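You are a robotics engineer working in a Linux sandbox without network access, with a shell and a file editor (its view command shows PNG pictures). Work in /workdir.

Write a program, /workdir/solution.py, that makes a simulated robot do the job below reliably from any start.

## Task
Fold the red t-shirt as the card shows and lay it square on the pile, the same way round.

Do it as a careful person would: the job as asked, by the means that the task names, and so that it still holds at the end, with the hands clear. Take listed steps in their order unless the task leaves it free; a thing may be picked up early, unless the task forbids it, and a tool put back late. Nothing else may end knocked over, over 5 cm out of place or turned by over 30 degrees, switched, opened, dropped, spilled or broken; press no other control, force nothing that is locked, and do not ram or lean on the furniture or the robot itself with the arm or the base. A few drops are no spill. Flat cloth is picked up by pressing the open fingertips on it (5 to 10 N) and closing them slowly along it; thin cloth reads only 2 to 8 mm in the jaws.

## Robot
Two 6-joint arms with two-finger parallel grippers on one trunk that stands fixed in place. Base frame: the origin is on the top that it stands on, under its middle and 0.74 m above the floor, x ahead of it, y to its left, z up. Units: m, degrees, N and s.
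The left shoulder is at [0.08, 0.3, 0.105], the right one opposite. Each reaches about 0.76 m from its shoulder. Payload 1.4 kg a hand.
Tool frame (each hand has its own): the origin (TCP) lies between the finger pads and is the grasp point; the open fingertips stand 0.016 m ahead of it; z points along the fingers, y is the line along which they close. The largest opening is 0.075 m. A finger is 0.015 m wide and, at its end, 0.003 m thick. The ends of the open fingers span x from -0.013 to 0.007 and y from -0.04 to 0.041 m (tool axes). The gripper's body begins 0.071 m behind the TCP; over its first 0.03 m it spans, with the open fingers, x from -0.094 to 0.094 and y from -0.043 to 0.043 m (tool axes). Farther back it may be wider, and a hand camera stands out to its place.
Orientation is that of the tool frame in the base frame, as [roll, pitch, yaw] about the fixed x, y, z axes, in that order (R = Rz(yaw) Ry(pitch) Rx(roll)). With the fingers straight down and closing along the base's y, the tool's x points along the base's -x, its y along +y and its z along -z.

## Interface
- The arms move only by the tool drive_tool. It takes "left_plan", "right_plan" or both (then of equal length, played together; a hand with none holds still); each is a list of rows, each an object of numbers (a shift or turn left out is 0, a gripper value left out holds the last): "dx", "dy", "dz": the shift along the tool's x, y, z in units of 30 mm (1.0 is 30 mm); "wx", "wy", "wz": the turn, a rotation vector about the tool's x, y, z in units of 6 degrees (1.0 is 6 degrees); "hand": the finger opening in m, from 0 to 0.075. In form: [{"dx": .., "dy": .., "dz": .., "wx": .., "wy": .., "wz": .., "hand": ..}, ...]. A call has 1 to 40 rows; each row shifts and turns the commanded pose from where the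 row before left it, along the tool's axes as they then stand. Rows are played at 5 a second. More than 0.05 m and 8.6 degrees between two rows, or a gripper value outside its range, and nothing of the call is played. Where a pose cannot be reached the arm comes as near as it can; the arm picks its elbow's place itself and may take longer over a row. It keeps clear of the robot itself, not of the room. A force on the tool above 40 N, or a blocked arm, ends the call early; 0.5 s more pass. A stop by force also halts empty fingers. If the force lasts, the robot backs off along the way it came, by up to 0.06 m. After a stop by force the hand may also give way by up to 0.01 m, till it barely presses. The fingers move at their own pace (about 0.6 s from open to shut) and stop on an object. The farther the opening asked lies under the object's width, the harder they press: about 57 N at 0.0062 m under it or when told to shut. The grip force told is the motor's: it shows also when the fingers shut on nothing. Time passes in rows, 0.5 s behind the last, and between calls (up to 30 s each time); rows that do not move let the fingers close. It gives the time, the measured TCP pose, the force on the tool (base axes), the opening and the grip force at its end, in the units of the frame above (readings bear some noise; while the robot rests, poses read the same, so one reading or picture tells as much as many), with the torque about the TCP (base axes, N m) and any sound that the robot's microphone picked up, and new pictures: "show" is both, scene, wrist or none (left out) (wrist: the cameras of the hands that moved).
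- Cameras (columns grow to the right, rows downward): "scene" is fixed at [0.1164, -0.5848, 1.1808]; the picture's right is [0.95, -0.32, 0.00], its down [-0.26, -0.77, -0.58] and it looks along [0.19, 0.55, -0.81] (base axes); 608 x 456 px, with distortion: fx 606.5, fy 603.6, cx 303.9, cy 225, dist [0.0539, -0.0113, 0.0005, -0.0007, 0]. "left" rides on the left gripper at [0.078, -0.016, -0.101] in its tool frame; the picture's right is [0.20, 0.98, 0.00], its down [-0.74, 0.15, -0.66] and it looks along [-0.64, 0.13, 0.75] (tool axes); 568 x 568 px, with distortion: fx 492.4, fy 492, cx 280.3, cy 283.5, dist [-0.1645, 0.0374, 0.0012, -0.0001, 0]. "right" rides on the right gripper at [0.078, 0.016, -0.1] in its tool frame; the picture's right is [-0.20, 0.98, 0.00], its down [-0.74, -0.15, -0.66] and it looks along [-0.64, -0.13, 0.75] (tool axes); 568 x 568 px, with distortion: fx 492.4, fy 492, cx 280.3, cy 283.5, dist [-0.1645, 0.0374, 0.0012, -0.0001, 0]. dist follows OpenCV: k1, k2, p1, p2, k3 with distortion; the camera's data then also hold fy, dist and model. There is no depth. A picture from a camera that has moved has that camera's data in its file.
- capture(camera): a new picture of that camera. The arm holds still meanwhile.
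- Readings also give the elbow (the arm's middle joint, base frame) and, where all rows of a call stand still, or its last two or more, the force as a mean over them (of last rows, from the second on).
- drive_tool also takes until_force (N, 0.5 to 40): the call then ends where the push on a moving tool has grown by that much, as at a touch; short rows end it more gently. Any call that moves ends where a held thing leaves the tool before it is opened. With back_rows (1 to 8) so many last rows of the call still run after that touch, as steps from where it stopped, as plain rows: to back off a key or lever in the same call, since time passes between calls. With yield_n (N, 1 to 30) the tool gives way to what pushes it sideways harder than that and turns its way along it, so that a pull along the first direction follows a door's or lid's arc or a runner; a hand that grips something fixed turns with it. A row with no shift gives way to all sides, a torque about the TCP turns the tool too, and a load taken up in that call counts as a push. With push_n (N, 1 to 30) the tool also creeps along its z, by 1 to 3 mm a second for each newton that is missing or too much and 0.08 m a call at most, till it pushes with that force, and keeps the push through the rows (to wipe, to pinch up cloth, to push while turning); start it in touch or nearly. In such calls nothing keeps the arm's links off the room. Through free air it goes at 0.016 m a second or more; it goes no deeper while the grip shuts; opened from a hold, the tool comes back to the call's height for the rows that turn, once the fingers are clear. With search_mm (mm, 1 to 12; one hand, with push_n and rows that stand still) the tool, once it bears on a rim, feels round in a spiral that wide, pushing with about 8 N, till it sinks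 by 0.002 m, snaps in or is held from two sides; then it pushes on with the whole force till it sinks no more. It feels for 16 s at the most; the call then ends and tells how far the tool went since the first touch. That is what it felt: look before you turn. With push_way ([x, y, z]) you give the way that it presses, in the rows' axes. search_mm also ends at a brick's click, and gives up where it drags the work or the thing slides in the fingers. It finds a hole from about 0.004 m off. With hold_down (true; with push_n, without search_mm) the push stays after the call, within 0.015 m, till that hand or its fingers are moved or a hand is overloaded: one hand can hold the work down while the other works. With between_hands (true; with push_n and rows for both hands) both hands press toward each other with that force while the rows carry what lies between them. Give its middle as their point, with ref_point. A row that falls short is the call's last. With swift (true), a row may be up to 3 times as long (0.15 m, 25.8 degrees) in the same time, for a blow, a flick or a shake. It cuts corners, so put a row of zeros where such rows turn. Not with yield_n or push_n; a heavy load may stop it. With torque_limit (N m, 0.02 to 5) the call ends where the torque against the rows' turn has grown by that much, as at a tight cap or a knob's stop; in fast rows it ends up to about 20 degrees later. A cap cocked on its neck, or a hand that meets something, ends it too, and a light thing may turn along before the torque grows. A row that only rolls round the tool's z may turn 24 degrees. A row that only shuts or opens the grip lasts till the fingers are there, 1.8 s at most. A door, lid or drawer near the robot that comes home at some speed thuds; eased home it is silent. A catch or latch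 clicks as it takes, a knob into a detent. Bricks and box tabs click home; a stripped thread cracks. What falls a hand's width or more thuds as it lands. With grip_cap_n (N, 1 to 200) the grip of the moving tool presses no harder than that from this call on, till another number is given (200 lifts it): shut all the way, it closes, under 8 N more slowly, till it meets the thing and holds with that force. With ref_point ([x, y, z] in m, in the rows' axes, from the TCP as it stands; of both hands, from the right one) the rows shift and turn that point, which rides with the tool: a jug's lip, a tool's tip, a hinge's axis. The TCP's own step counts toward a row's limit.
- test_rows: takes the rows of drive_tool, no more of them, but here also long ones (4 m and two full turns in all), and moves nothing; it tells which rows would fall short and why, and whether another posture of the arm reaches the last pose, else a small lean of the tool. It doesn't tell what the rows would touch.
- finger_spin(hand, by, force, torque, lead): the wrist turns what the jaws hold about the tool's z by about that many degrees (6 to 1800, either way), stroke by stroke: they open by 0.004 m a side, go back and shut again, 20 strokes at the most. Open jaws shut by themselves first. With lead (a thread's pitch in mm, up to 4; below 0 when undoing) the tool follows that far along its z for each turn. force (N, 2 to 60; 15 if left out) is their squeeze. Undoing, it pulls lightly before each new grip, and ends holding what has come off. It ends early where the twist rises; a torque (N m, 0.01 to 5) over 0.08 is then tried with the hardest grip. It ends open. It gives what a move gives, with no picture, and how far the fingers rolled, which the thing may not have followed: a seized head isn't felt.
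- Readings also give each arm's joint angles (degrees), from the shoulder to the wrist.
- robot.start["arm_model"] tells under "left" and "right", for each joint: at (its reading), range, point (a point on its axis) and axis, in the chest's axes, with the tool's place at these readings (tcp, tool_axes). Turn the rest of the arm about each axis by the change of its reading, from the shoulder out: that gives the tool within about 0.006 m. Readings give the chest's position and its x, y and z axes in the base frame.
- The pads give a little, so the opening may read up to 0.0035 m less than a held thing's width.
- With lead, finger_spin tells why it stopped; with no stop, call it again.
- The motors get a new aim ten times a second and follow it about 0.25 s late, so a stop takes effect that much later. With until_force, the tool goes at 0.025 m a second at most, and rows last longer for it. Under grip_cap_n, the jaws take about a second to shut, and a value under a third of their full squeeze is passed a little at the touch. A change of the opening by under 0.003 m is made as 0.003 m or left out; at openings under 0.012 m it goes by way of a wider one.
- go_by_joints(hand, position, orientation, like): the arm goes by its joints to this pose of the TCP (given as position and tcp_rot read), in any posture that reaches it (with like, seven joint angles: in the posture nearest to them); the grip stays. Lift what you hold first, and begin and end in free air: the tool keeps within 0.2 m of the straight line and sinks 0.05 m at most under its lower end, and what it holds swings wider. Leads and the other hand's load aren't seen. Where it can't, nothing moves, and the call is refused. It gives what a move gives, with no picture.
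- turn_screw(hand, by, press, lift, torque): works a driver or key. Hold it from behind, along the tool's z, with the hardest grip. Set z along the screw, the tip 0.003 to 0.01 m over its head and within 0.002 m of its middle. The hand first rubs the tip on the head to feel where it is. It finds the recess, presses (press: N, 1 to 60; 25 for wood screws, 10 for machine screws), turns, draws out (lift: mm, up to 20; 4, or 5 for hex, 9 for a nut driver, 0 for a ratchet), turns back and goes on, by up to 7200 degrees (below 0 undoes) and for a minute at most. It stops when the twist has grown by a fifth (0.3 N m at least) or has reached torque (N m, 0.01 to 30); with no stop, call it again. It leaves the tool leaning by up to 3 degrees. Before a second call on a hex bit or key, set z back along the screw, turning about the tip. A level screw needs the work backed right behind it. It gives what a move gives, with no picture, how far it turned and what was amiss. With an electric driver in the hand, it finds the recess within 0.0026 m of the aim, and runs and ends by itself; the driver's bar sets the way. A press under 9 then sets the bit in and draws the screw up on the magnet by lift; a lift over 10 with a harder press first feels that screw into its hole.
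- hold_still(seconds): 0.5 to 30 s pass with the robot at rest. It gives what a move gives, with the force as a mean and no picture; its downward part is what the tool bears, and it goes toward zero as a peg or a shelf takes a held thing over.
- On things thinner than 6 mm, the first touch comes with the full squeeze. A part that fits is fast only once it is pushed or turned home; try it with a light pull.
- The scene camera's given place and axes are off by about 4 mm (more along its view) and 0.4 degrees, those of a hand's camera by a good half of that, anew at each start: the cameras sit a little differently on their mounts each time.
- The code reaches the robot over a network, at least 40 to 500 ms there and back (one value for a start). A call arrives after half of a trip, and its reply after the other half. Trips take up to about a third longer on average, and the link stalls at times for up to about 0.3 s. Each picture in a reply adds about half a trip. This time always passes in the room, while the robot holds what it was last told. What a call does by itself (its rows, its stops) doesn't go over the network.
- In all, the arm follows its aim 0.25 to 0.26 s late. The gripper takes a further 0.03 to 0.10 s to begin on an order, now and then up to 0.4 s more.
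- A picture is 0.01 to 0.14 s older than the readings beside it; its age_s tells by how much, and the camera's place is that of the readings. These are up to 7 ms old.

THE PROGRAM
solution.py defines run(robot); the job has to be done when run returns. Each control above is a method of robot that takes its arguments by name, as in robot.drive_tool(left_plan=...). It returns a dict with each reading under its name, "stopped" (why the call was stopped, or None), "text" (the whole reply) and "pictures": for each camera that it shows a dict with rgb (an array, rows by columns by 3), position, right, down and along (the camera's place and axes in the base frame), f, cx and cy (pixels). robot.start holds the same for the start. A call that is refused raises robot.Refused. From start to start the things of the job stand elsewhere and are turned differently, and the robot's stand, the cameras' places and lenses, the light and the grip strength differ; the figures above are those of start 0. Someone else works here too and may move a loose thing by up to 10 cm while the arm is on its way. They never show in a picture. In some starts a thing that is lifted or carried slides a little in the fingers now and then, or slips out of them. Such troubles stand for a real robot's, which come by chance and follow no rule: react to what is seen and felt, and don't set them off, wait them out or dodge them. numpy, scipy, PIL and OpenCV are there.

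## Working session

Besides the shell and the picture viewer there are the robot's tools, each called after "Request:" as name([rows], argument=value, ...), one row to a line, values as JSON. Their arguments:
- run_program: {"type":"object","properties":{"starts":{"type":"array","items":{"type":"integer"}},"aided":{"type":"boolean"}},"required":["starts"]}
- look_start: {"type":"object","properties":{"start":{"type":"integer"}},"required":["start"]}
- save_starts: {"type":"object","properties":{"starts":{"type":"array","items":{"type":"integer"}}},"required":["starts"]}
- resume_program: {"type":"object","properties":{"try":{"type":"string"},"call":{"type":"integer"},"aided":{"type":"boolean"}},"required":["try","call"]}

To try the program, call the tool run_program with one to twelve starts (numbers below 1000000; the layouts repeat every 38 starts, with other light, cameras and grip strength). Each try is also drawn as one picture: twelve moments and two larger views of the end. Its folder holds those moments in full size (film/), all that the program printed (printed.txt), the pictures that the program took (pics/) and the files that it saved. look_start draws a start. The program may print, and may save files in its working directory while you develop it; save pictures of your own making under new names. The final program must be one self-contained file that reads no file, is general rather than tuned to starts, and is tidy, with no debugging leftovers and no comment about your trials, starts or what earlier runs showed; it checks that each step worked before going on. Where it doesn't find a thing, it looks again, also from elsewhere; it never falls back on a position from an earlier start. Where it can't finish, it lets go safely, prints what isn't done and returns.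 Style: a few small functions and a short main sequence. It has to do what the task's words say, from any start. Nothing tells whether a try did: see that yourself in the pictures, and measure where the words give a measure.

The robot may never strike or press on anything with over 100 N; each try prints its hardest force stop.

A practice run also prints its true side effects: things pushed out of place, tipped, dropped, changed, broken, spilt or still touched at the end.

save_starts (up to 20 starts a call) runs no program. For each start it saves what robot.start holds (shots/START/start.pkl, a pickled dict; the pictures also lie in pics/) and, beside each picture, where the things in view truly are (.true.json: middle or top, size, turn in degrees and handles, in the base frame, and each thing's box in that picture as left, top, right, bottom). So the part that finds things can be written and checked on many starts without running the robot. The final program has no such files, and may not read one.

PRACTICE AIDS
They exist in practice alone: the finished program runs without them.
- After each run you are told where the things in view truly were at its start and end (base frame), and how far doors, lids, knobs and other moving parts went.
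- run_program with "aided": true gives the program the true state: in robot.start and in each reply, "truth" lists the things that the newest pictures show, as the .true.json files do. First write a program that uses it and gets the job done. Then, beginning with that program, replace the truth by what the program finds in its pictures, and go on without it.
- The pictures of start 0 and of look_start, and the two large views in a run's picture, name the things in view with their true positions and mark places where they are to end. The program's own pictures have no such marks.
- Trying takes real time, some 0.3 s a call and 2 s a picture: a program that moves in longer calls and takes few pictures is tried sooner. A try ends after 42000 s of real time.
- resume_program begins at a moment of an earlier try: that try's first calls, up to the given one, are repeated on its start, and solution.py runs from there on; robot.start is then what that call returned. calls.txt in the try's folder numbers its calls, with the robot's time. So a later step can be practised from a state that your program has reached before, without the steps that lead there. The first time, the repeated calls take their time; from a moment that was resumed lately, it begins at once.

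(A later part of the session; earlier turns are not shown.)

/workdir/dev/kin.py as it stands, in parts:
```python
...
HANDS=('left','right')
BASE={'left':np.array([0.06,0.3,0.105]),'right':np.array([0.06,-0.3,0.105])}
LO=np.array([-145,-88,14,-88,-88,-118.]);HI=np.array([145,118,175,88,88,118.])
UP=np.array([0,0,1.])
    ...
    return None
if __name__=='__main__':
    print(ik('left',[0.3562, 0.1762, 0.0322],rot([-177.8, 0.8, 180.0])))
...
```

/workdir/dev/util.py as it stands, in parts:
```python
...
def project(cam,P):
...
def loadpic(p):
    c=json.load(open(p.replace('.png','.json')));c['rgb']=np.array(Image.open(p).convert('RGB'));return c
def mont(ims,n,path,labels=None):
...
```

View /workdir/runs/005_start35/film.png

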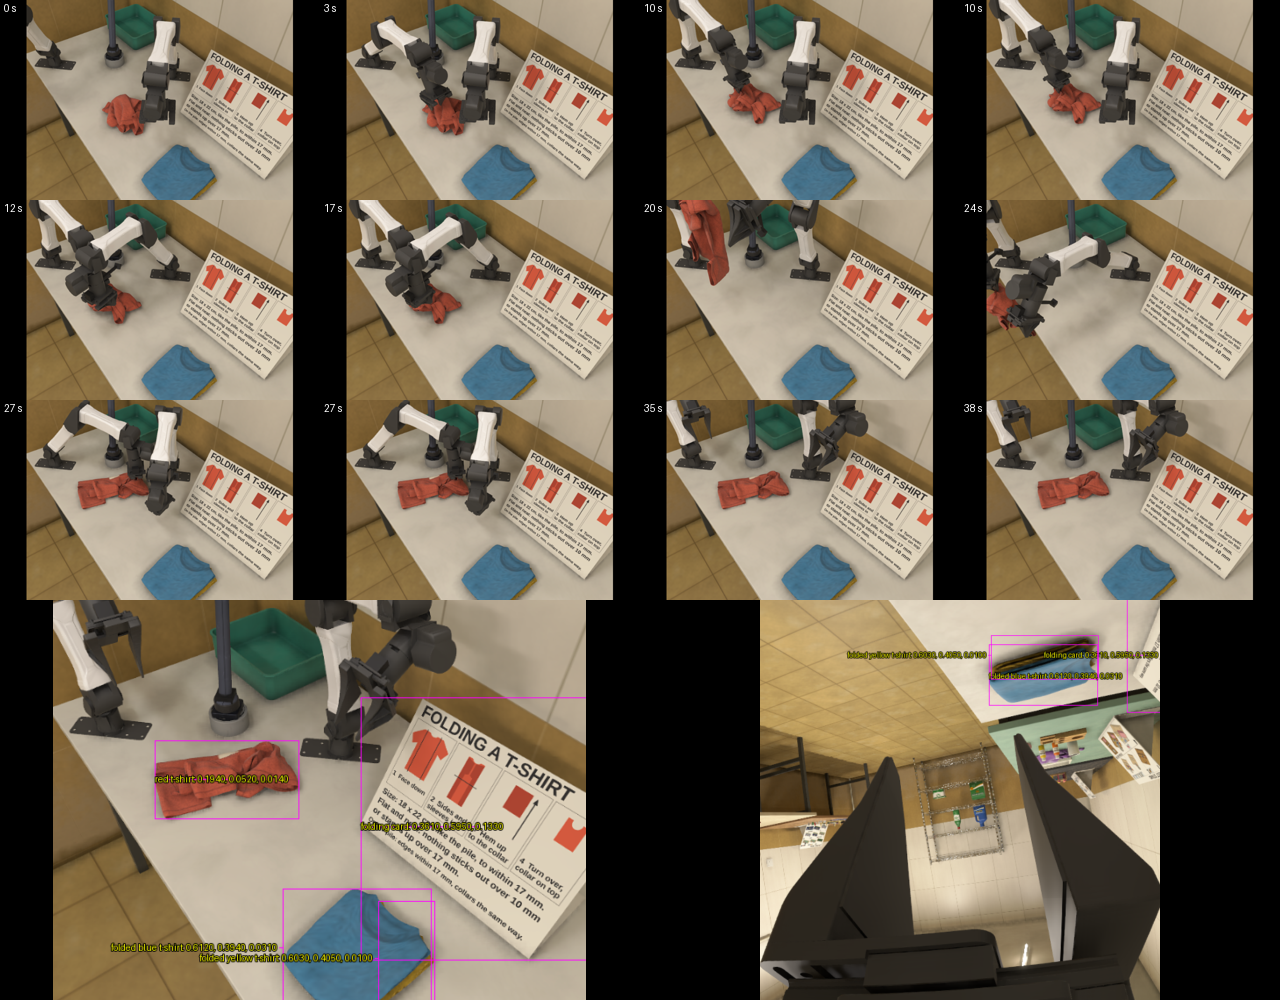

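```bash
cd /workdir/dev; python3 -c "
from util import *
d='../runs/005_start35/pics/'
mont([loadpic(d+n+'.png')['rgb'] for n in ['001_right','002_right','004_right','005_left','011_right','012_scene']],3,'../tmp/t.png')
"; grep -v UNREACH ../runs/005_start3/printed.txt | grep -v name | cut -c1-50 | head -30
```

```text
wall 1798940748.567119
hover    t=3.2 real=10 rows=12 right cmd [0.381 0.
down     t=5.3 real=32 rows=4 right cmd [ 0.38   0
close    t=17.4 real=300 rows=5 right cmd [ 0.38  
pull     t=19.6 real=50 rows=6 right cmd [0.31  0.
hover    t=22.1 real=45 rows=7 left cmd [0.37  0.0
   NOTE None ['left hand out of reach, approached 
down     t=23.6 real=39 rows=6 left cmd [ 0.37   0
   NOTE None ['left hand out of reach, approached 
close    t=26.1 real=61 rows=5 left cmd [0.376 0.0
pull     t=27.3 real=26 rows=3 left cmd [0.399 0.0
   NOTE None ['left hand out of reach, approached 
lift     t=30.8 real=87 rows=11 right cmd [ 0.297 
lift     t=30.8 real=87 rows=11 left cmd [0.453 0.
out      t=34.9 real=63 rows=12 right cmd [ 0.407 
out      t=34.9 real=63 rows=12 left cmd [ 0.583 -
drag     t=38.4 real=50 rows=12 right cmd [0.138 0
drag     t=38.4 real=50 rows=12 left cmd [0.315 0.
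away     t=46.8 real=58 rows=35 right cmd [ 0.3  -
away     t=46.8 real=58 rows=35 left cmd [0.3  0.3
   NOTE None ['left hand out of reach, approached 
wait     t=48.6 real=1 rows=1 left cmd [0.308 0.33
wait     t=49.7 real=1 rows=1 left cmd [0.308 0.33
wait     t=50.8 real=1 rows=1 left cmd [0.308 0.33
```

View /workdir/tmp/t.png

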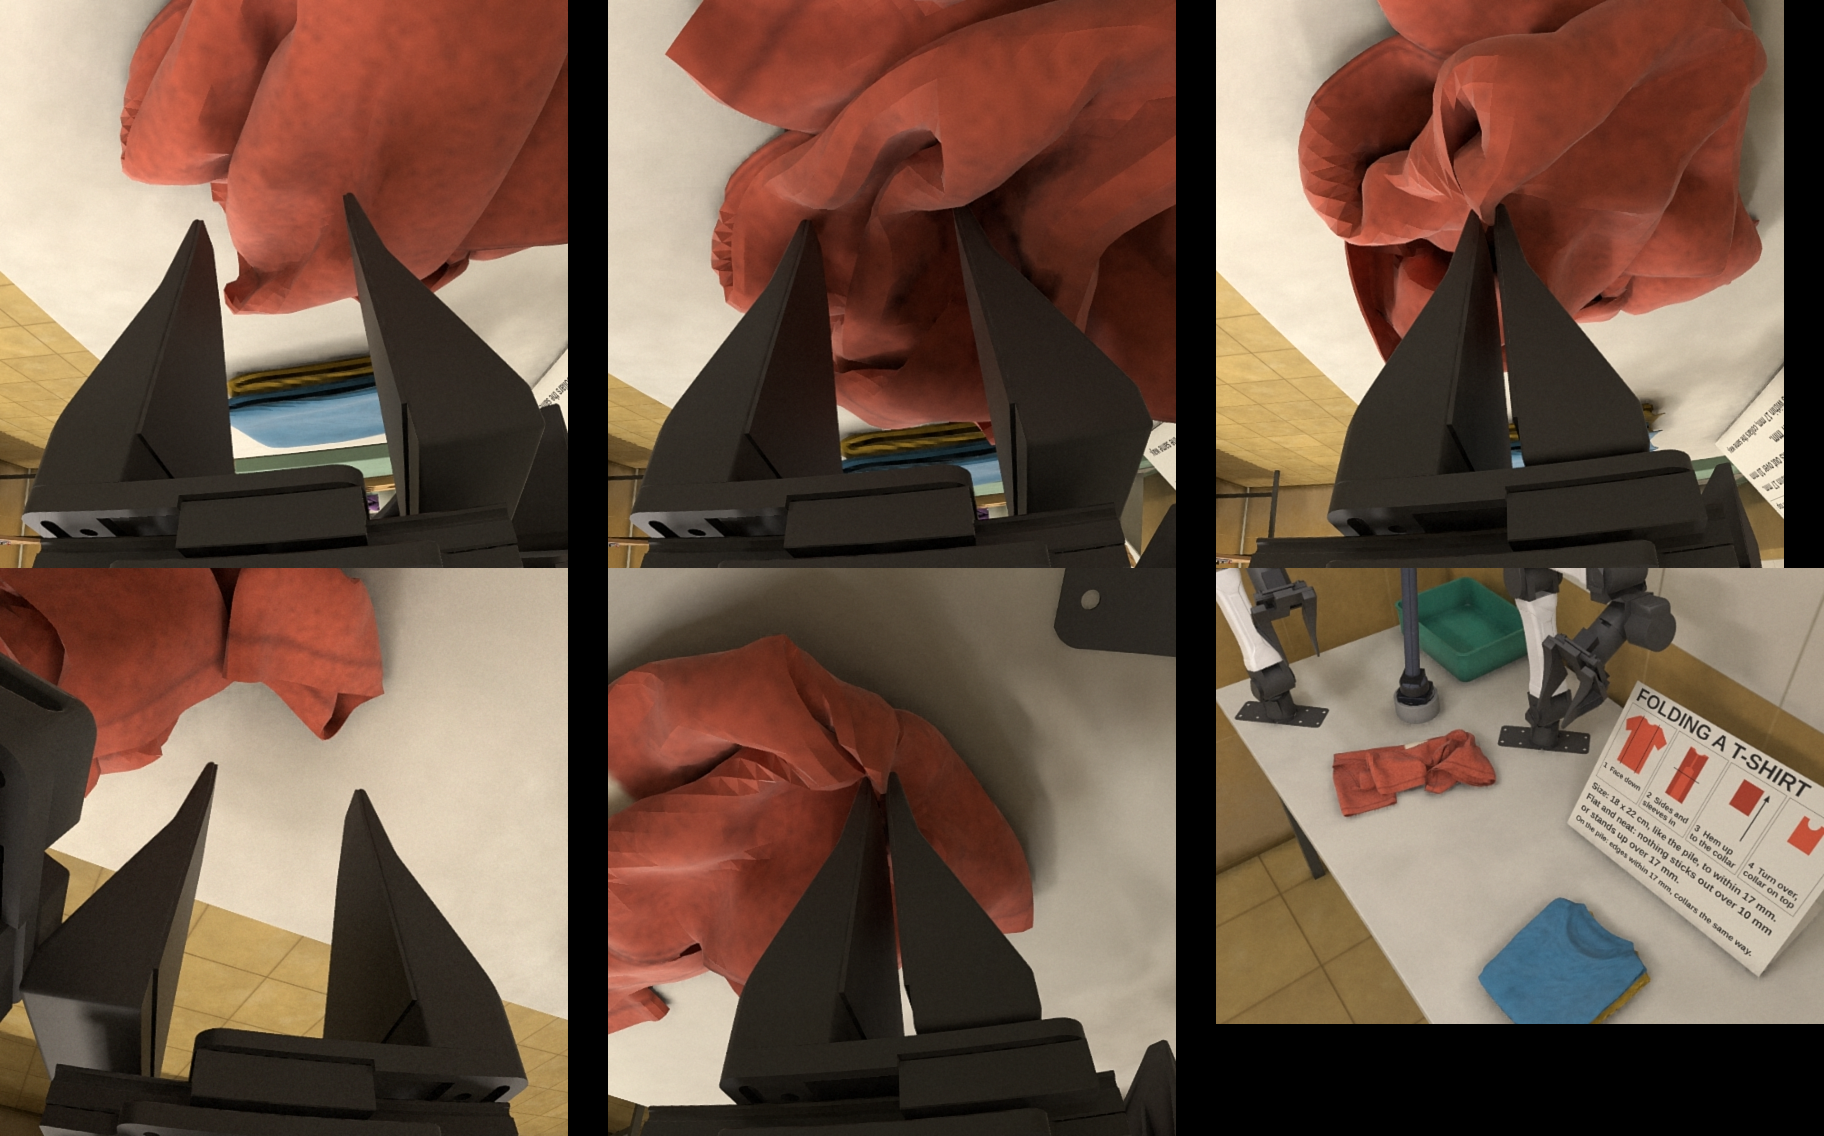

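```bash
cd /workdir/dev; cat >> kin.py <<'E'
E
cat > kin2.py <<'E'
from kin import *
def axr(a,t):
    c,s=np.cos(t),np.sin(t);x,y,z=a;K=np.array([[0,-z,y],[z,0,-x],[-y,x,0.]]);return np.eye(3)+s*K+(1-c)*K@K
def fk(h,q,full=False):
    a,q2,q3,q4,b,q6=np.radians(q)
    r=np.array([np.cos(a),np.sin(a),0]);t=np.array([-r[1],r[0],0])
    d=lambda f:np.sin(f)*r+np.cos(f)*UP
    s=BASE[h]+0.02*r;e=s+0.264*d(q2);j4=e+0.2522*d(q2+q3-np.radians(13.76));phi=q2+q3+q4;w=j4+0.075*d(phi)
    z=np.cos(b)*d(phi)+np.sin(b)*t;n=np.cos(phi)*r-np.sin(phi)*UP
    x=np.cos(q6)*n+np.sin(q6)*np.cross(z,n);R=np.stack([x,np.cross(z,x),z],1)
    p=w+0.165*z+0.044*x
    return (p,R,s,e,j4,w,n,t,d(phi)) if full else (p,R)
def qread(h,j):
    return np.array([-j[0],j[1],j[3],j[4],90-j[5],-j[6]]) if h=='left' else np.array([j[0],j[1],j[3],j[4],j[5]-90,j[6]])
CAMP={'left':np.array([0.078,-0.016,-0.101]),'right':np.array([0.078,0.016,-0.1])}
CAMR={'left':np.array([[.2,.98,0],[-.74,.15,-.66],[-.64,.13,.75]]),'right':np.array([[-.2,.98,0],[-.74,-.15,-.66],[-.64,-.13,.75]])}
def camera(h,p,R):
    A=CAMR[h]@R.T
    return dict(position=p+R@CAMP[h],right=A[0],down=A[1],along=A[2],f=492.4,fy=492.,cx=280.3,cy=283.5,dist=[-0.1645,0.0374,0.0012,-0.0001,0])
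E
python3 - <<'E'
from kin2 import *
from util import *
for h,j in (('left',[29.0, 14.1, 0.0, 18.8, 82.6, 115.7, 13.1]),('right',[0.6, 26.1, 0.0, 73.7, 81.6, 89.2, 0.7])):
    p,R=fk(h,qread(h,j));print(p,Rot.from_matrix(R).as_euler('xyz',degrees=True))
# view search
from scipy.optimize import differential_evolution as de
im=loadpic('../runs/005_start35/pics/011_right.png')['rgb'].astype(int)
def occl(uv):
    u,v=uv.T
    return (u<0)|(u>567)|(v<0)|(v>480)|(np.abs(u-280)<10+0.62*(v-200))
g=np.linspace(-.24,.24,9);P=np.array([[0.28+a,0.07+b,0] for a in g for b in g if a*a+b*b<.27**2])
for h in HANDS:
  for seed in range(3):
    def cost(q):
        p,R=fk(h,q);c=camera(h,p,R);uv=project(c,P);d=P-c['position'];L=np.linalg.norm(d,axis=1)
        return -np.mean(~occl(uv)*(-d[:,2]/L)**1.0)+max(0,0.15-p[2])*5
    r=de(cost,list(zip(LO+5,HI-5)),seed=seed,maxiter=60,popsize=15,polish=False)
    p,R=fk(h,r.x);c=camera(h,p,R);print(h,r.x.round(),'%.2f'%r.fun,'vis %.2f'%np.mean(~occl(project(c,P))),'cam',c['position'].round(2),c['along'].round(2),'z',R[:,2].round(2))
E
```

```text
[0.32404448 0.06155216 0.46619053] [-135.11210281   56.80181919  172.90065437]
[ 0.39789469 -0.29822781  0.12065137] [-179.18295423   -1.39012223  179.89986217]
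left [ -12.  -31.  100.   81.  -39. -112.] -0.69 vis 0.78 cam [0.2  0.14 0.45] [ 0.12 -0.08 -0.98] z [ 0.23 -0.7  -0.68]
left [-93. -44. 124.  80.  51. 112.] -0.64 vis 0.77 cam [0.18 0.19 0.39] [ 0.17 -0.23 -0.95] z [ 0.77 -0.25 -0.59]
left [  -9.  -31.  102.   81.  -42. -110.] -0.69 vis 0.78 cam [0.21 0.15 0.45] [ 0.11 -0.11 -0.98] z [ 0.23 -0.72 -0.66]
right [  8. -34.  97.  81.  47. 110.] -0.72 vis 0.87 cam [ 0.18 -0.16  0.49] [ 0.23  0.2  -0.95] z [ 0.3   0.78 -0.55]
right [ 17. -17.  93.  78.  47. 110.] -0.72 vis 0.84 cam [ 0.25 -0.11  0.47] [ 0.04  0.2  -0.97] z [ 0.07  0.79 -0.61]
right [ 17. -23.  88.  81.  43. 111.] -0.72 vis 0.84 cam [ 0.21 -0.13  0.5 ] [ 0.18  0.17 -0.96] z [ 0.19  0.77 -0.61]
```

Request:
run_program(starts=[18,3], aided=true)

```text
start 18: the program ran to its end; ended at 158 s after 425 calls; force stops 0; side effects: none; picture: runs/006_start18/film.png
truly, at the start (base frame, m): red t-shirt middle [0.259, 0.064, 0.028], its own corners (two of the hem, then the upper outer ends) [[0.298, 0.012, 0.002], [0.328, 0.099, 0.002], [0.319, 0.139, 0.001], [0.245, -0.028, 0.001]], the middle of its top edge [0.191, 0.141, 0.002], 20% lying open; folded blue t-shirt middle [0.54, 0.375, 0.031], turned 49.0 degrees; folded yellow t-shirt middle [0.534, 0.389, 0.01], turned 46.0 degrees; folding card middle [0.31, 0.651, 0.133], turned 46.0 degrees
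truly, at the end (base frame, m): red t-shirt middle [0.259, 0.064, 0.028], its own corners (two of the hem, then the upper outer ends) [[0.298, 0.012, 0.002], [0.328, 0.099, 0.002], [0.319, 0.139, 0.001], [0.245, -0.028, 0.001]], the middle of its top edge [0.191, 0.141, 0.002], 20% lying open; folding card middle [0.31, 0.651, 0.133], turned 46.0 degrees; folded blue t-shirt middle [0.54, 0.375, 0.031], turned 49.0 degrees; folded yellow t-shirt middle [0.534, 0.389, 0.01], turned 46.0 degrees

start 3: the program ran to its end; ended at 117 s after 45 calls; force stops 0; side effects: none; picture: runs/006_start3/film.png
truly, at the start (base frame, m): red t-shirt middle [0.344, 0.15, 0.028], its own corners (two of the hem, then the upper outer ends) [[0.389, 0.102, 0.002], [0.409, 0.192, 0.002], [0.397, 0.231, 0.001], [0.34, 0.057, 0.001]], the middle of its top edge [0.269, 0.219, 0.002], 21% lying open; folded blue t-shirt middle [0.57, 0.436, 0.031], turned 29.0 degrees; folded yellow t-shirt middle [0.573, 0.448, 0.01], turned 26.0 degrees; folding card middle [0.28, 0.578, 0.133], turned 37.0 degrees
truly, at the end (base frame, m): red t-shirt middle [0.344, 0.15, 0.028], its own corners (two of the hem, then the upper outer ends) [[0.389, 0.102, 0.002], [0.409, 0.192, 0.002], [0.397, 0.231, 0.001], [0.34, 0.057, 0.001]], the middle of its top edge [0.269, 0.219, 0.002], 21% lying open; folding card middle [0.28, 0.578, 0.133], turned 37.0 degrees; folded blue t-shirt middle [0.57, 0.436, 0.031], turned 29.0 degrees; folded yellow t-shirt middle [0.573, 0.448, 0.01], turned 26.0 degrees
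```

```bash
cd /workdir/dev; grep -v cpu ../tmp/load.txt | cut -d' ' -f1 | tr '\n' ' '; wc ../runs/006_start*/printed.txt; python3 -c "
from util import *
import re,collections
T=pickle.load(open('../runs/006_start18/tests.pkl','rb'))
print(collections.Counter(re.sub(r'[0-9.]+','#',t[2])[:150] for t in T).most_common(14))
L=pickle.load(open('../runs/006_start18/log.pkl','rb'))
ims=[(i,h,l['r']['pictures'][h]['rgb']) for i,l in enumerate(L) for h in l['goals']]
S=[1,2,3,5,9,10,11,23,24,25,32,33]
mont([cv2.resize(ims[i][2],(400,400),interpolation=cv2.INTER_AREA) for i in S],4,'../tmp/t.png',[ims[i][:2] for i in S])
"
```

```text
0.07 0.06 0.19 0.24 0.28 0.24 0.28 0.24 0.27 0.31 0.26 0.22 0.33 0.28 0.24 0.20 0.17 0.14 0.12 0.10 0 0 0 ../runs/006_start18/printed.txt
0 0 0 ../runs/006_start3/printed.txt
0 0 0 total
[('every row is in reach', 76), ('left hand would fall short: row # (row #: the arm would meet the other arm; short by # m and # degrees; another posture of the arm reaches the last po', 48), ('max() iterable argument is empty', 40), ('left hand would fall short: row #, # (row #: the arm would meet the other arm; short by # m and # degrees; another posture of the arm reaches the last', 8), ('left hand would fall short: row #, #, #, #, #, #, #, # (row #: joint # at its end (# is at the shoulder); short by # m and # degrees; no clear posture', 8), ('left hand would fall short: row #, #, # (row #: the arm would meet the other arm; short by # m and # degrees; another posture of the arm reaches the l', 7), ('right hand would fall short: row #, #, #, #, #, # (row #: joint # at its end (# is at the shoulder); short by # m and # degrees; no clear posture reac', 6), ('right hand would fall short: row #, # (row #: joint # at its end (# is at the shoulder); short by # m and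 # degrees; no clear posture reaches the last', 6), ("left hand would fall short: row #, #, #, #, #, #, #, #, # (row #: the arm would meet the robot's body; short by # m and # degrees; no clear posture re", 6), ("right hand would fall short: row #, #, #, #, #, #, #, #, # (row #: the arm would meet the robot's body; short by # m and # degrees; no clear posture r", 5), ('left hand would fall short: row #, #, #, #, # (row #: joint # at its end (# is at the shoulder); short by # m and # degrees; no clear posture reaches ', 4), ('left hand would fall short: row #, #, #, #, #, #, # (row #: joint # at its end (# is at the shoulder); short by # m and # degrees; no clear posture re', 4), ('right hand would fall short: row #, #, #, #, # (row #: joint # at its end (# is at the shoulder); short by # m and # degrees; no clear posture reaches', 4), ("right hand would fall short: row #, #, #, #, #, #, # (row #: the arm can't take that pose from this posture; short by # m and # degrees; no clear post", 4)]
```

View /workdir/tmp/t.png

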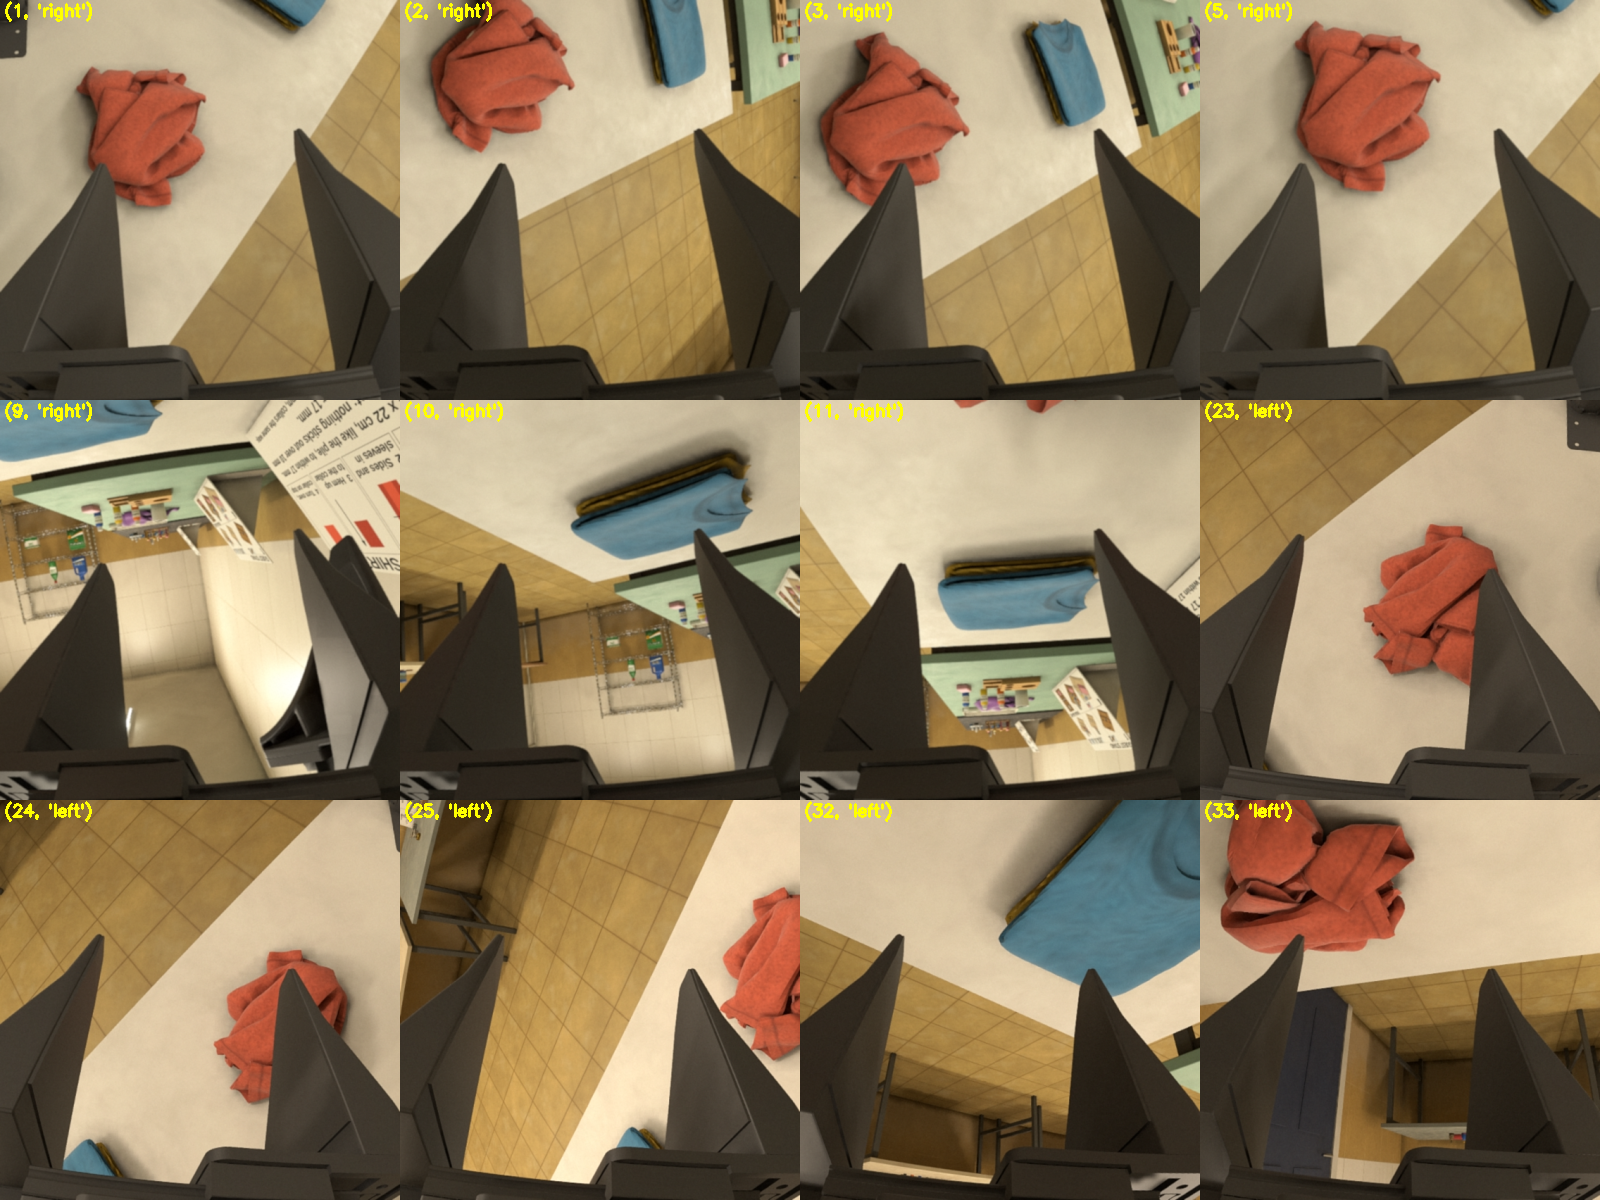

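```bash
cd /workdir/dev; cat > cal.py <<'E'
from util import *
from kin2 import *
import sys
from scipy.optimize import least_squares
def norm(c,uv):
    K=np.array([[c['f'],0,c['cx']],[0,c['fy'],c['cy']],[0,0,1]])
    x=cv2.undistortPointsIter(uv.reshape(-1,1,2).astype(np.float64),K,np.array(c['dist']),None,None,(3,30,1e-9)).reshape(-1,2)
    return np.c_[x,np.ones(len(x))]
def load(run):
    L=pickle.load(open(f'../runs/{run}/log.pkl','rb'));V=[];prev={}
    for l in L:
        for h in l['goals']:
            q=qread(h,l['r'][h+'_joint angles'])
            V.append(dict(h=h,c=l['r']['pictures'][h],q=q,dq=q-prev.get(h,q),p=np.array(l['r'][h+'_position']),R=rot(l['r'][h+'_tcp_rot'])));prev[h]=q
    sift=cv2.SIFT_create(contrastThreshold=0.015)
    for h in HANDS:
        st=np.array([v['c']['rgb'].mean(2) for v in V if v['h']==h]);m=cv2.dilate((np.percentile(st,70,0)<75).astype(np.uint8),np.ones((21,21)))
        for v in V:
            if v['h']==h:
                g=cv2.createCLAHE(3,(6,6)).apply(cv2.GaussianBlur(v['c']['rgb'][...,0],(0,0),0.8))
                k,v['d']=sift.detectAndCompute(g,255*(1-m));v['x']=norm(v['c'],np.array([a.pt for a in k]))
    M=[];bf=cv2.BFMatcher()
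    for i in range(len(V)):
        for j in range(i):
            m=[a for a,b in bf.knnMatch(V[i]['d'],V[j]['d'],2) if a.distance<0.75*b.distance]
            if len(m)<15: continue
            a=V[i]['x'][[x.queryIdx for x in m]];b=V[j]['x'][[x.trainIdx for x in m]]
            E,k=cv2.findEssentialMat(a[:,:2],b[:,:2],np.eye(3),cv2.RANSAC,0.999,0.002)
            k=k.ravel()>0
            if k.sum()>=15 and k.mean()>0.5: 
                s=np.nonzero(k)[0][:60];M.append((i,j,a[s],b[s]))
    for v in V: v.pop('d')
    return V,M
if __name__=='__main__':
  for run in ('006_start18','006_start3'):
    V,M=load(run);pickle.dump((V,M),open(f'../tmp/{run}.pkl','wb'));print(len(V),len(M),np.bincount([x for m in M for x in m[:2]]),sum(V[m[0]]['h']!=V[m[1]]['h'] for m in M))
    print(np.round([np.linalg.norm(fk(v['h'],v['q'])[0]-v['p'])*1000 for v in V],1))
E
python3 cal.py
cat > cal2.py <<'E'
from cal import *
def torques(h,q):
    p,R,s,e,j4,w,n,t,d=fk(h,q,True);g=np.array([0,0,-9.81])
    ms=[(1.2,(s+e)/2+0.3*(e-s)),(0.8,(e+j4)/2+0.2*(j4-e)),(0.4,w+0.04*-n),(0.35,w+0.03*R[:,2]),(0.6,w+0.085*R[:,2]+0.015*R[:,0])]
    ax=[(BASE[h],UP,0),(s,t,0),(e,t,1),(j4,t,2),(w,n,3),(w,R[:,2],4)]
    return np.array([sum(np.cross(c-o,m*g)@a for m,c in ms[k:]) for o,a,k in ax])
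def poses(V,x,mode):
    out=[]
    for v in V:
        k=HANDS.index(v['h']);o=x[k*6:k*6+6];dq=o.copy()
        if 'tau' not in v: v['tau']=torques(v['h'],v['q'])
        if mode>=2: dq=dq+x[18:24]*v['tau']
        if mode>=3: dq=dq+x[24:30]*np.tanh(v['tau']/0.05)
        if mode>=4: dq=dq+x[30:36]*np.tanh(v['dq']/1.0)
        p0,R0=fk(v['h'],v['q']);p1,R1=fk(v['h'],v['q']+dq);D=R1@R0.T
        c=v['c'];A=D@np.array([c['right'],c['down'],c['along']]).T@Rot.from_rotvec(x[12+3*k:15+3*k],degrees=True).as_matrix()
        out.append((p1+D@(c['position']-p0),A,p1-p0,np.degrees(Rot.from_matrix(D).magnitude())))
    return out
def resid(P,M):
    r=[]
    for i,j,a,b in M:
        t=P[j][0]-P[i][0];t=t/max(np.linalg.norm(t),1e-4);A=a@P[i][1].T;B=b@P[j][1].T
        na=np.cross(t,A);nb=np.cross(t,B);r.append((na*B).sum(1)/np.sqrt((na**2).sum(1)+(nb**2).sum(1)+1e-4)*490)
    return np.concatenate(r)
if __name__=='__main__':
  np.set_printoptions(precision=2,suppress=True,linewidth=150)
  for run in ('006_start18','006_start3'):
    V,M=pickle.load(open(f'../tmp/{run}.pkl','rb'));x=np.zeros(36)
    print(run,'none',np.percentile(np.abs(resid(poses(V,x,1),M)),[50,75,90]))
    for mode in (1,2,3,4):
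        pr=np.r_[[1]*12,[10]*6,[1]*18]
        x=least_squares(lambda x:np.r_[resid(poses(V,x,mode),M),x*pr],x,loss='soft_l1',f_scale=1,max_nfev=25).x
        P=poses(V,x,mode)
        print(mode,np.percentile(np.abs(resid(P,M)),[50,75,90]),'tcp err',np.mean([np.linalg.norm(p[2]) for p in P])*1000,np.mean([p[3] for p in P]));print(x.reshape(6,6)[:mode+2])
E
python3 cal2.py
```

```text
44 333 [ 8 10 25 17 16 10  8 14 13 13 22 17 10 16 10 25 22 16  5  8 20 13 16 21
 15 25 20 21 21 12 21 24 12  6 19 21 11  7  9 15 22 11 11  8] 130
[0.4 0.8 1.  1.1 1.1 0.4 0.9 0.9 1.1 0.7 1.1 0.8 0.4 0.6 0.9 0.3 1.  0.9
 1.6 1.1 0.6 0.3 0.3 0.9 1.2 1.  1.3 1.  1.  0.9 0.9 0.8 0.9 0.5 0.5 0.4
 0.3 1.  0.5 0.6 0.5 0.4 0.5 0.4]
44 376 [ 6 11 25 15 28 10  8 13 10 12  9  8  8 28  7 26 15  3 19 20  3 18 17 22
 23 24 29 24 23 26 25 25 23 21 19 12 14 21 25 23 13 22 14  5] 145
[0.5 0.9 0.9 0.6 0.7 1.3 1.4 1.1 1.2 0.8 0.3 1.2 0.6 0.3 0.3 0.8 0.8 0.7
 0.8 0.6 1.1 0.2 0.3 1.1 0.6 0.9 0.9 1.1 0.8 0.8 0.8 0.6 0.6 0.4 0.3 0.6
 0.4 0.4 0.8 0.9 0.7 0.3 0.4 0.4]
006_start18 none [ 5.58 12.64 23.19]
1 [0.88 1.57 2.43] tcp err 15.850248939780705 4.031553713123789
[[ 1.36  0.34 -0.08 -0.84  0.26  2.33]
 [ 0.76  3.74 -6.28 -0.06  1.51 -4.4 ]
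 [ 0.03  0.01 -0.13 -0.03 -0.94  1.07]]
2 [0.67 1.17 1.85] tcp err 12.097948136795022 3.4674611330280554
[[ 0.94 -0.93  3.28 -2.76  0.32  2.26]
 [ 0.64  0.24  1.41 -4.43  1.58 -3.06]
 [ 0.24  0.07 -0.13  0.11 -0.3   0.02]
 [ 0.    0.06 -0.13  0.53 -0.85 -1.86]]
3 [0.67 1.16 1.84] tcp err 12.336121390060866 3.423839981953707
[[ 0.97 -0.79  1.94 -0.07  0.31  2.26]
 [ 0.66  0.45 -0.1  -1.64  1.54 -2.95]
 [ 0.25  0.07 -0.14  0.12 -0.27 -0.06]
 [-0.    0.05 -0.12  0.53 -0.58 -3.35]
 [-0.   -0.11  1.29 -2.68 -0.11  0.13]]
4 [0.43 0.78 1.25] tcp err 11.495876713777326 3.394309605000652
[[ 0.72 -0.36  1.01 -0.08  0.32  2.33]
 [ 0.22  0.28 -0.64 -1.47  1.56 -2.88]
 [ 0.12  0.05 -0.21  0.07 -0.18 -0.22]
 [ 0.    0.05  0.01  0.28 -0.1   4.27]
 [-0.    0.36  0.18 -2.09 -0.14 -0.49]
 [-0.17 -0.02 -0.01 -0.02 -0.04 -0.05]]
006_start3 none [ 5.15 10.89 15.09]
1 [0.93 1.72 2.71] tcp err 14.602459434380398 2.4598981259930905
[[ 1.36  1.33 -0.24  0.64  0.36  2.68]
 [ 0.83  1.89 -0.52 -2.4   0.73  3.33]
 [-0.08  0.02 -0.3  -0.11 -0.88  1.07]]
2 [0.76 1.42 2.18] tcp err 11.905086609946526 3.0369051201304913
[[ 1.16 -0.8   0.11  0.75  0.33  1.62]
 [ 1.17 -0.47  0.14 -2.36  0.61  5.42]
 [ 0.   -0.36  0.4  -0.14  0.12 -0.46]
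 [-0.    0.05  0.2   0.15 -0.89  2.42]]
3 [0.7  1.3  1.96] tcp err 12.618501567894606 3.159912001183605
[[ 1.33 -0.96 -0.02  1.    0.33  1.25]
 [ 1.23 -0.66  0.3  -2.45  0.52  5.64]
 [ 0.09 -0.61  0.72 -0.04  0.26 -0.72]
 [-0.    0.06  0.25  0.18 -0.31 30.7 ]
 [ 0.   -0.1   0.26 -0.42 -0.23 -2.23]]
4 [0.46 0.85 1.37] tcp err 10.681248693215924 2.930943636690753
[[ 1.08  0.63 -0.66  0.97  0.27  2.27]
 [ 0.82 -0.02  0.05 -2.04  0.55  4.65]
 [-0.05 -0.04  0.03 -0.03 -0.25  0.  ]
 [ 0.    0.05  0.24  0.17 -0.52 27.97]
 [-0.   -0.06 -0.59 -0.35 -0.09 -2.02]
 [-0.16 -0.08 -0.03 -0.03 -0.04 -0.09]]
```

```bash
cd /workdir/dev; cat > col.py <<'E'
from kin2 import *
import pickle,re,collections
T=pickle.load(open('../runs/006_start18/tests.pkl','rb'))
D=[]
for mode,seq,txt in T:
    if seq is None: continue
    first={}
    for l in txt.split('\n'):
        m=re.match(r'(left|right) hand would fall short: row ([0-9, ]+)\(row (\d+): ([^;]*);',l)
        if m: first[m.group(1)]=(int(m.group(3)),m.group(4),[int(x) for x in m.group(2).split(',')])
    k=min([v[0] for v in first.values()],default=99);why=[v[1] for v in first.values() if v[0]==k]
    D.append((mode,seq,k,why[0] if why else 'ok',first))
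if __name__=='__main__':
    print(collections.Counter((d[0],d[3],d[2]>3) for d in D))
    print([t[2] for t in T if 'other arm' in t[2]][:3])
def spheres(h,p,R):
    q,_=ik(h,p,R);_,_,s,e,j4,w,n,t,d=fk(h,q,True);sg=1 if h=='left' else -1
    T=lambda x,y,z:p+R@np.array([x,y,z])
    S={'tip':[(T(0,y,0.0),0.015) for y in (-.035,.035)]+[(T(-.01,y,-0.04),0.025) for y in (-.035,.035)],
     'rack':[(T(x,y,-0.085),0.02) for x,y in ((.078,.025*sg),(.078,-.025*sg),(-.078,.025),(-.078,-.025),(0.02,.025),(0.02,-.025),(-0.03,.025),(-0.03,-.025))],
     'cam':[(T(0.082,-0.016*sg,-0.105),0.022)],
     'wrist':[(w+R[:,2]*a,0.035) for a in (0,0.04)],
     'motor':[(w-n*0.065,0.04),(w-n*0.05-d*0.05,0.035)],
     'fore':[(j4+(e-j4)*a,0.04) for a in (0,.2,.4,.6,.8)]+[(e,0.05)],
     'upper':[(s+(e-s)*a,0.04) for a in (0,.25,.5,.75)]+[(BASE[h]-UP*0.06,0.045)]}
    return [(k,c,r) for k,v in S.items() for c,r in v]
def clear(A,B):
    return min((np.linalg.norm(a[1]-b[1])-a[2]-b[2],a[0],b[0]) for a in A for b in B)
if __name__=='__main__':
    out=collections.defaultdict(list)
    for mode,seq,k,why,first in D:
        if k<=3: continue
        if mode=='two':
            c=[clear(*[spheres(h,*seq[h][i]) for h in HANDS]) for i in range(3,min(k+1,27))]
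            if 'other arm' in why: out['hit',tuple(sorted(c[-1][1:]))].append(round(c[-1][0]*1000))
            if len(c)>1: m=min(c[:-1]);out['free',tuple(sorted(m[1:]))].append(round(m[0]*1000))
        else:
            h=list(seq)[0];S=spheres(h,*seq[h][min(k,26)])
            pole=min((np.hypot(*c[:2])-r-(0.05 if c[2]-r<0.06 else 0.02),n) for n,c,r in S)
            own=clear([s for s in S if s[0] in('tip','rack','cam','wrist')],[s for s in S if s[0]=='upper'])
            out[why[:30],'pole' if pole[0]<own[0] else 'own',min(pole,own)[1]].append(round(min(pole[0],own[0])*1000))
    for k in sorted(out): print(k,sorted(out[k]))
E
python3 col.py
```

```text
Counter({('self', "the arm would meet the robot's body", True): 91, ('two', 'ok', True): 72, ('two', 'the arm would meet the other arm', True): 63, ('two', 'joint 4 at its end (1 is at the shoulder)', True): 50, ('self', 'joint 4 at its end (1 is at the shoulder)', True): 29, ('two', "the arm would meet the robot's body", False): 26, ('two', "the arm can't take that pose from this posture", True): 25, ('two', 'joint 4 at its end (1 is at the shoulder)', False): 9, ('self', 'joint 6 at its end (1 is at the shoulder)', True): 6, ('self', 'ok', True): 4, ('self', 'joint 4 at its end (1 is at the shoulder)', False): 2, ('two', 'the arm is stretched', True): 1, ('two', 'joint 6 at its end (1 is at the shoulder)', True): 1, ('self', 'joint 4, 6 at its end (1 is at the shoulder)', True): 1})
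['left hand would fall short: row 15 (row 15: the arm would meet the other arm; short by 0.003 m and 0.0 degrees; another posture of the arm reaches the last pose)', 'left hand would fall short: row 10 (row 10: the arm would meet the other arm; short by 0.006 m and 0.0 degrees; another posture of the arm reaches the last pose)', 'left hand would fall short: row 19 (row 19: the arm would meet the other arm; short by 0.003 m and 0.0 degrees; another posture of the arm reaches the last pose)']
('free', ('cam', 'rack')) [-27, -22, -14, -13]
('free', ('cam', 'tip')) [-16]
('free', ('cam', 'wrist')) [-33, -18]
('free', ('fore', 'fore')) [-77, -76, -75, -75, -72, -72, -70, -70, -68, -68, -68, -68, -66, -65, -64, -59, -56, -49, -42, -42]
('free', ('fore', 'motor')) [-63, -61, -56, -55, -54, -54, -51, -48, -42, -37, -33]
('free', ('motor', 'motor')) [-74, -73, -73, -72, -69, -68, -68, -68, -67, -66, -64, -64, -63, -63, -62, -61, -60, -60, -55, -55, -54, -52, -50, -43, -22, -21, -17, -10, -8, -8, -8, -6, -6, -5, -5, -4, -2, -2, -2, -1, 1, 1, 1, 2, 2, 2, 4, 5, 6, 6]
('free', ('motor', 'wrist')) [-73, -70, -69, -68, -67, -66, -66, -64, -60, -57, -56, -56, -54, -54, -54, -53, -52, -51, -51, -50, -49, -49, -48, -47, -46, -44, -43, -41, -39, -38, -34, -32, -19, -18, -16, -1, 0, 1, 2, 2, 4, 4, 4, 4, 4, 6, 6, 7, 11, 12, 12, 12, 13, 13, 17, 20, 21, 32]
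('free', ('rack', 'rack')) [-37, -36, -33, -32, -32, -32, -31, -30, -29, -28, -25, -22, -19, -15, -11, -8, -2, -2, 1, 2, 4, 13, 39]
('free', ('rack', 'tip')) [-27, -24, -5, -2, -1, 0, 17]
('free', ('tip', 'tip')) [-43, -42, -42, -42, -40, -39, -38, -37, -27, -25, -25, -23, -21, -20, -18, -16, -13, -12, -9, -8, -6, -2, 5, 5, 6, 8, 15, 17, 27]
('free', ('tip', 'wrist')) [21]
('free', ('wrist', 'wrist')) [-67, -64, -54, -54, -51, -46]
('hit', ('cam', 'rack')) [-15, -12]
('hit', ('cam', 'wrist')) [-37, -28, -20]
('hit', ('fore', 'motor')) [-35]
('hit', ('motor', 'motor')) [-21, -20, -19, -18, -18, -17, -16, -15, -15, -14, -13, -12, -11, -10, -10, -10, -7, -7, -7, -6, -6, -2]
('hit', ('motor', 'wrist')) [-13, -9, -9, -9, -8, -8, -8, -7, -6, -6, -5, 0, 0, 1, 1, 1, 2, 8, 9]
('hit', ('rack', 'rack')) [-35, -32, -26, -25, -23, -12, -9, -8, -5, -4, 3]
('hit', ('rack', 'tip')) [-12]
('hit', ('rack', 'wrist')) [-29]
('hit', ('tip', 'tip')) [-19, -14]
('hit', ('tip', 'wrist')) [11]
('joint 4 at its end (1 is at th', 'own', 'rack') [15, 39, 40, 50, 63, 90, 93, 94, 99, 106, 132]
('joint 4 at its end (1 is at th', 'own', 'tip') [30]
('joint 4 at its end (1 is at th', 'pole', 'cam') [80, 88]
('joint 4 at its end (1 is at th', 'pole', 'motor') [-18, 14, 26, 38, 45, 53, 55, 67, 68, 68, 69, 94]
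('joint 4 at its end (1 is at th', 'pole', 'rack') [-15]
('joint 4 at its end (1 is at th', 'pole', 'tip') [19, 55]
('joint 4, 6 at its end (1 is at', 'pole', 'rack') [-19]
('joint 6 at its end (1 is at th', 'own', 'rack') [50]
('joint 6 at its end (1 is at th', 'pole', 'cam') [-16, 19]
('joint 6 at its end (1 is at th', 'pole', 'motor') [2]
('joint 6 at its end (1 is at th', 'pole', 'rack') [29, 67]
('ok', 'pole', 'motor') [-40, -12, 0]
('ok', 'pole', 'rack') [40]
("the arm would meet the robot's", 'own', 'cam') [-14, -10, -7, -5, -5, -2, -1, 0, 1, 4, 5]
("the arm would meet the robot's", 'own', 'rack') [-42, -25, -21, -17, -13, -13, -12, -12, -10, -6, -5, -2, 0, 1, 1, 2, 3, 8, 14, 15, 21, 47, 53]
("the arm would meet the robot's", 'own', 'tip') [-10, 1]
("the arm would meet the robot's", 'pole', 'cam') [-22, -18, -9, -8, 27]
("the arm would meet the robot's", 'pole', 'motor') [-52, -52, -41, -34, -29, -28, -23, -23, -22, -18, -12, -7, -5, 0, 28]
("the arm would meet the robot's", 'pole', 'rack') [-37, -34, -30, -29, -17, -16, -15, -15, -11, -9]
("the arm would meet the robot's", 'pole', 'tip') [-24, -17, -17, -16, -15, -15, -15, -15, -15, -12, -11, -11, -10, -10, -9, -7, -6, -4, -4, -3, -3, 0, 8, 21]
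("the arm would meet the robot's", 'pole', 'wrist') [-38]
```

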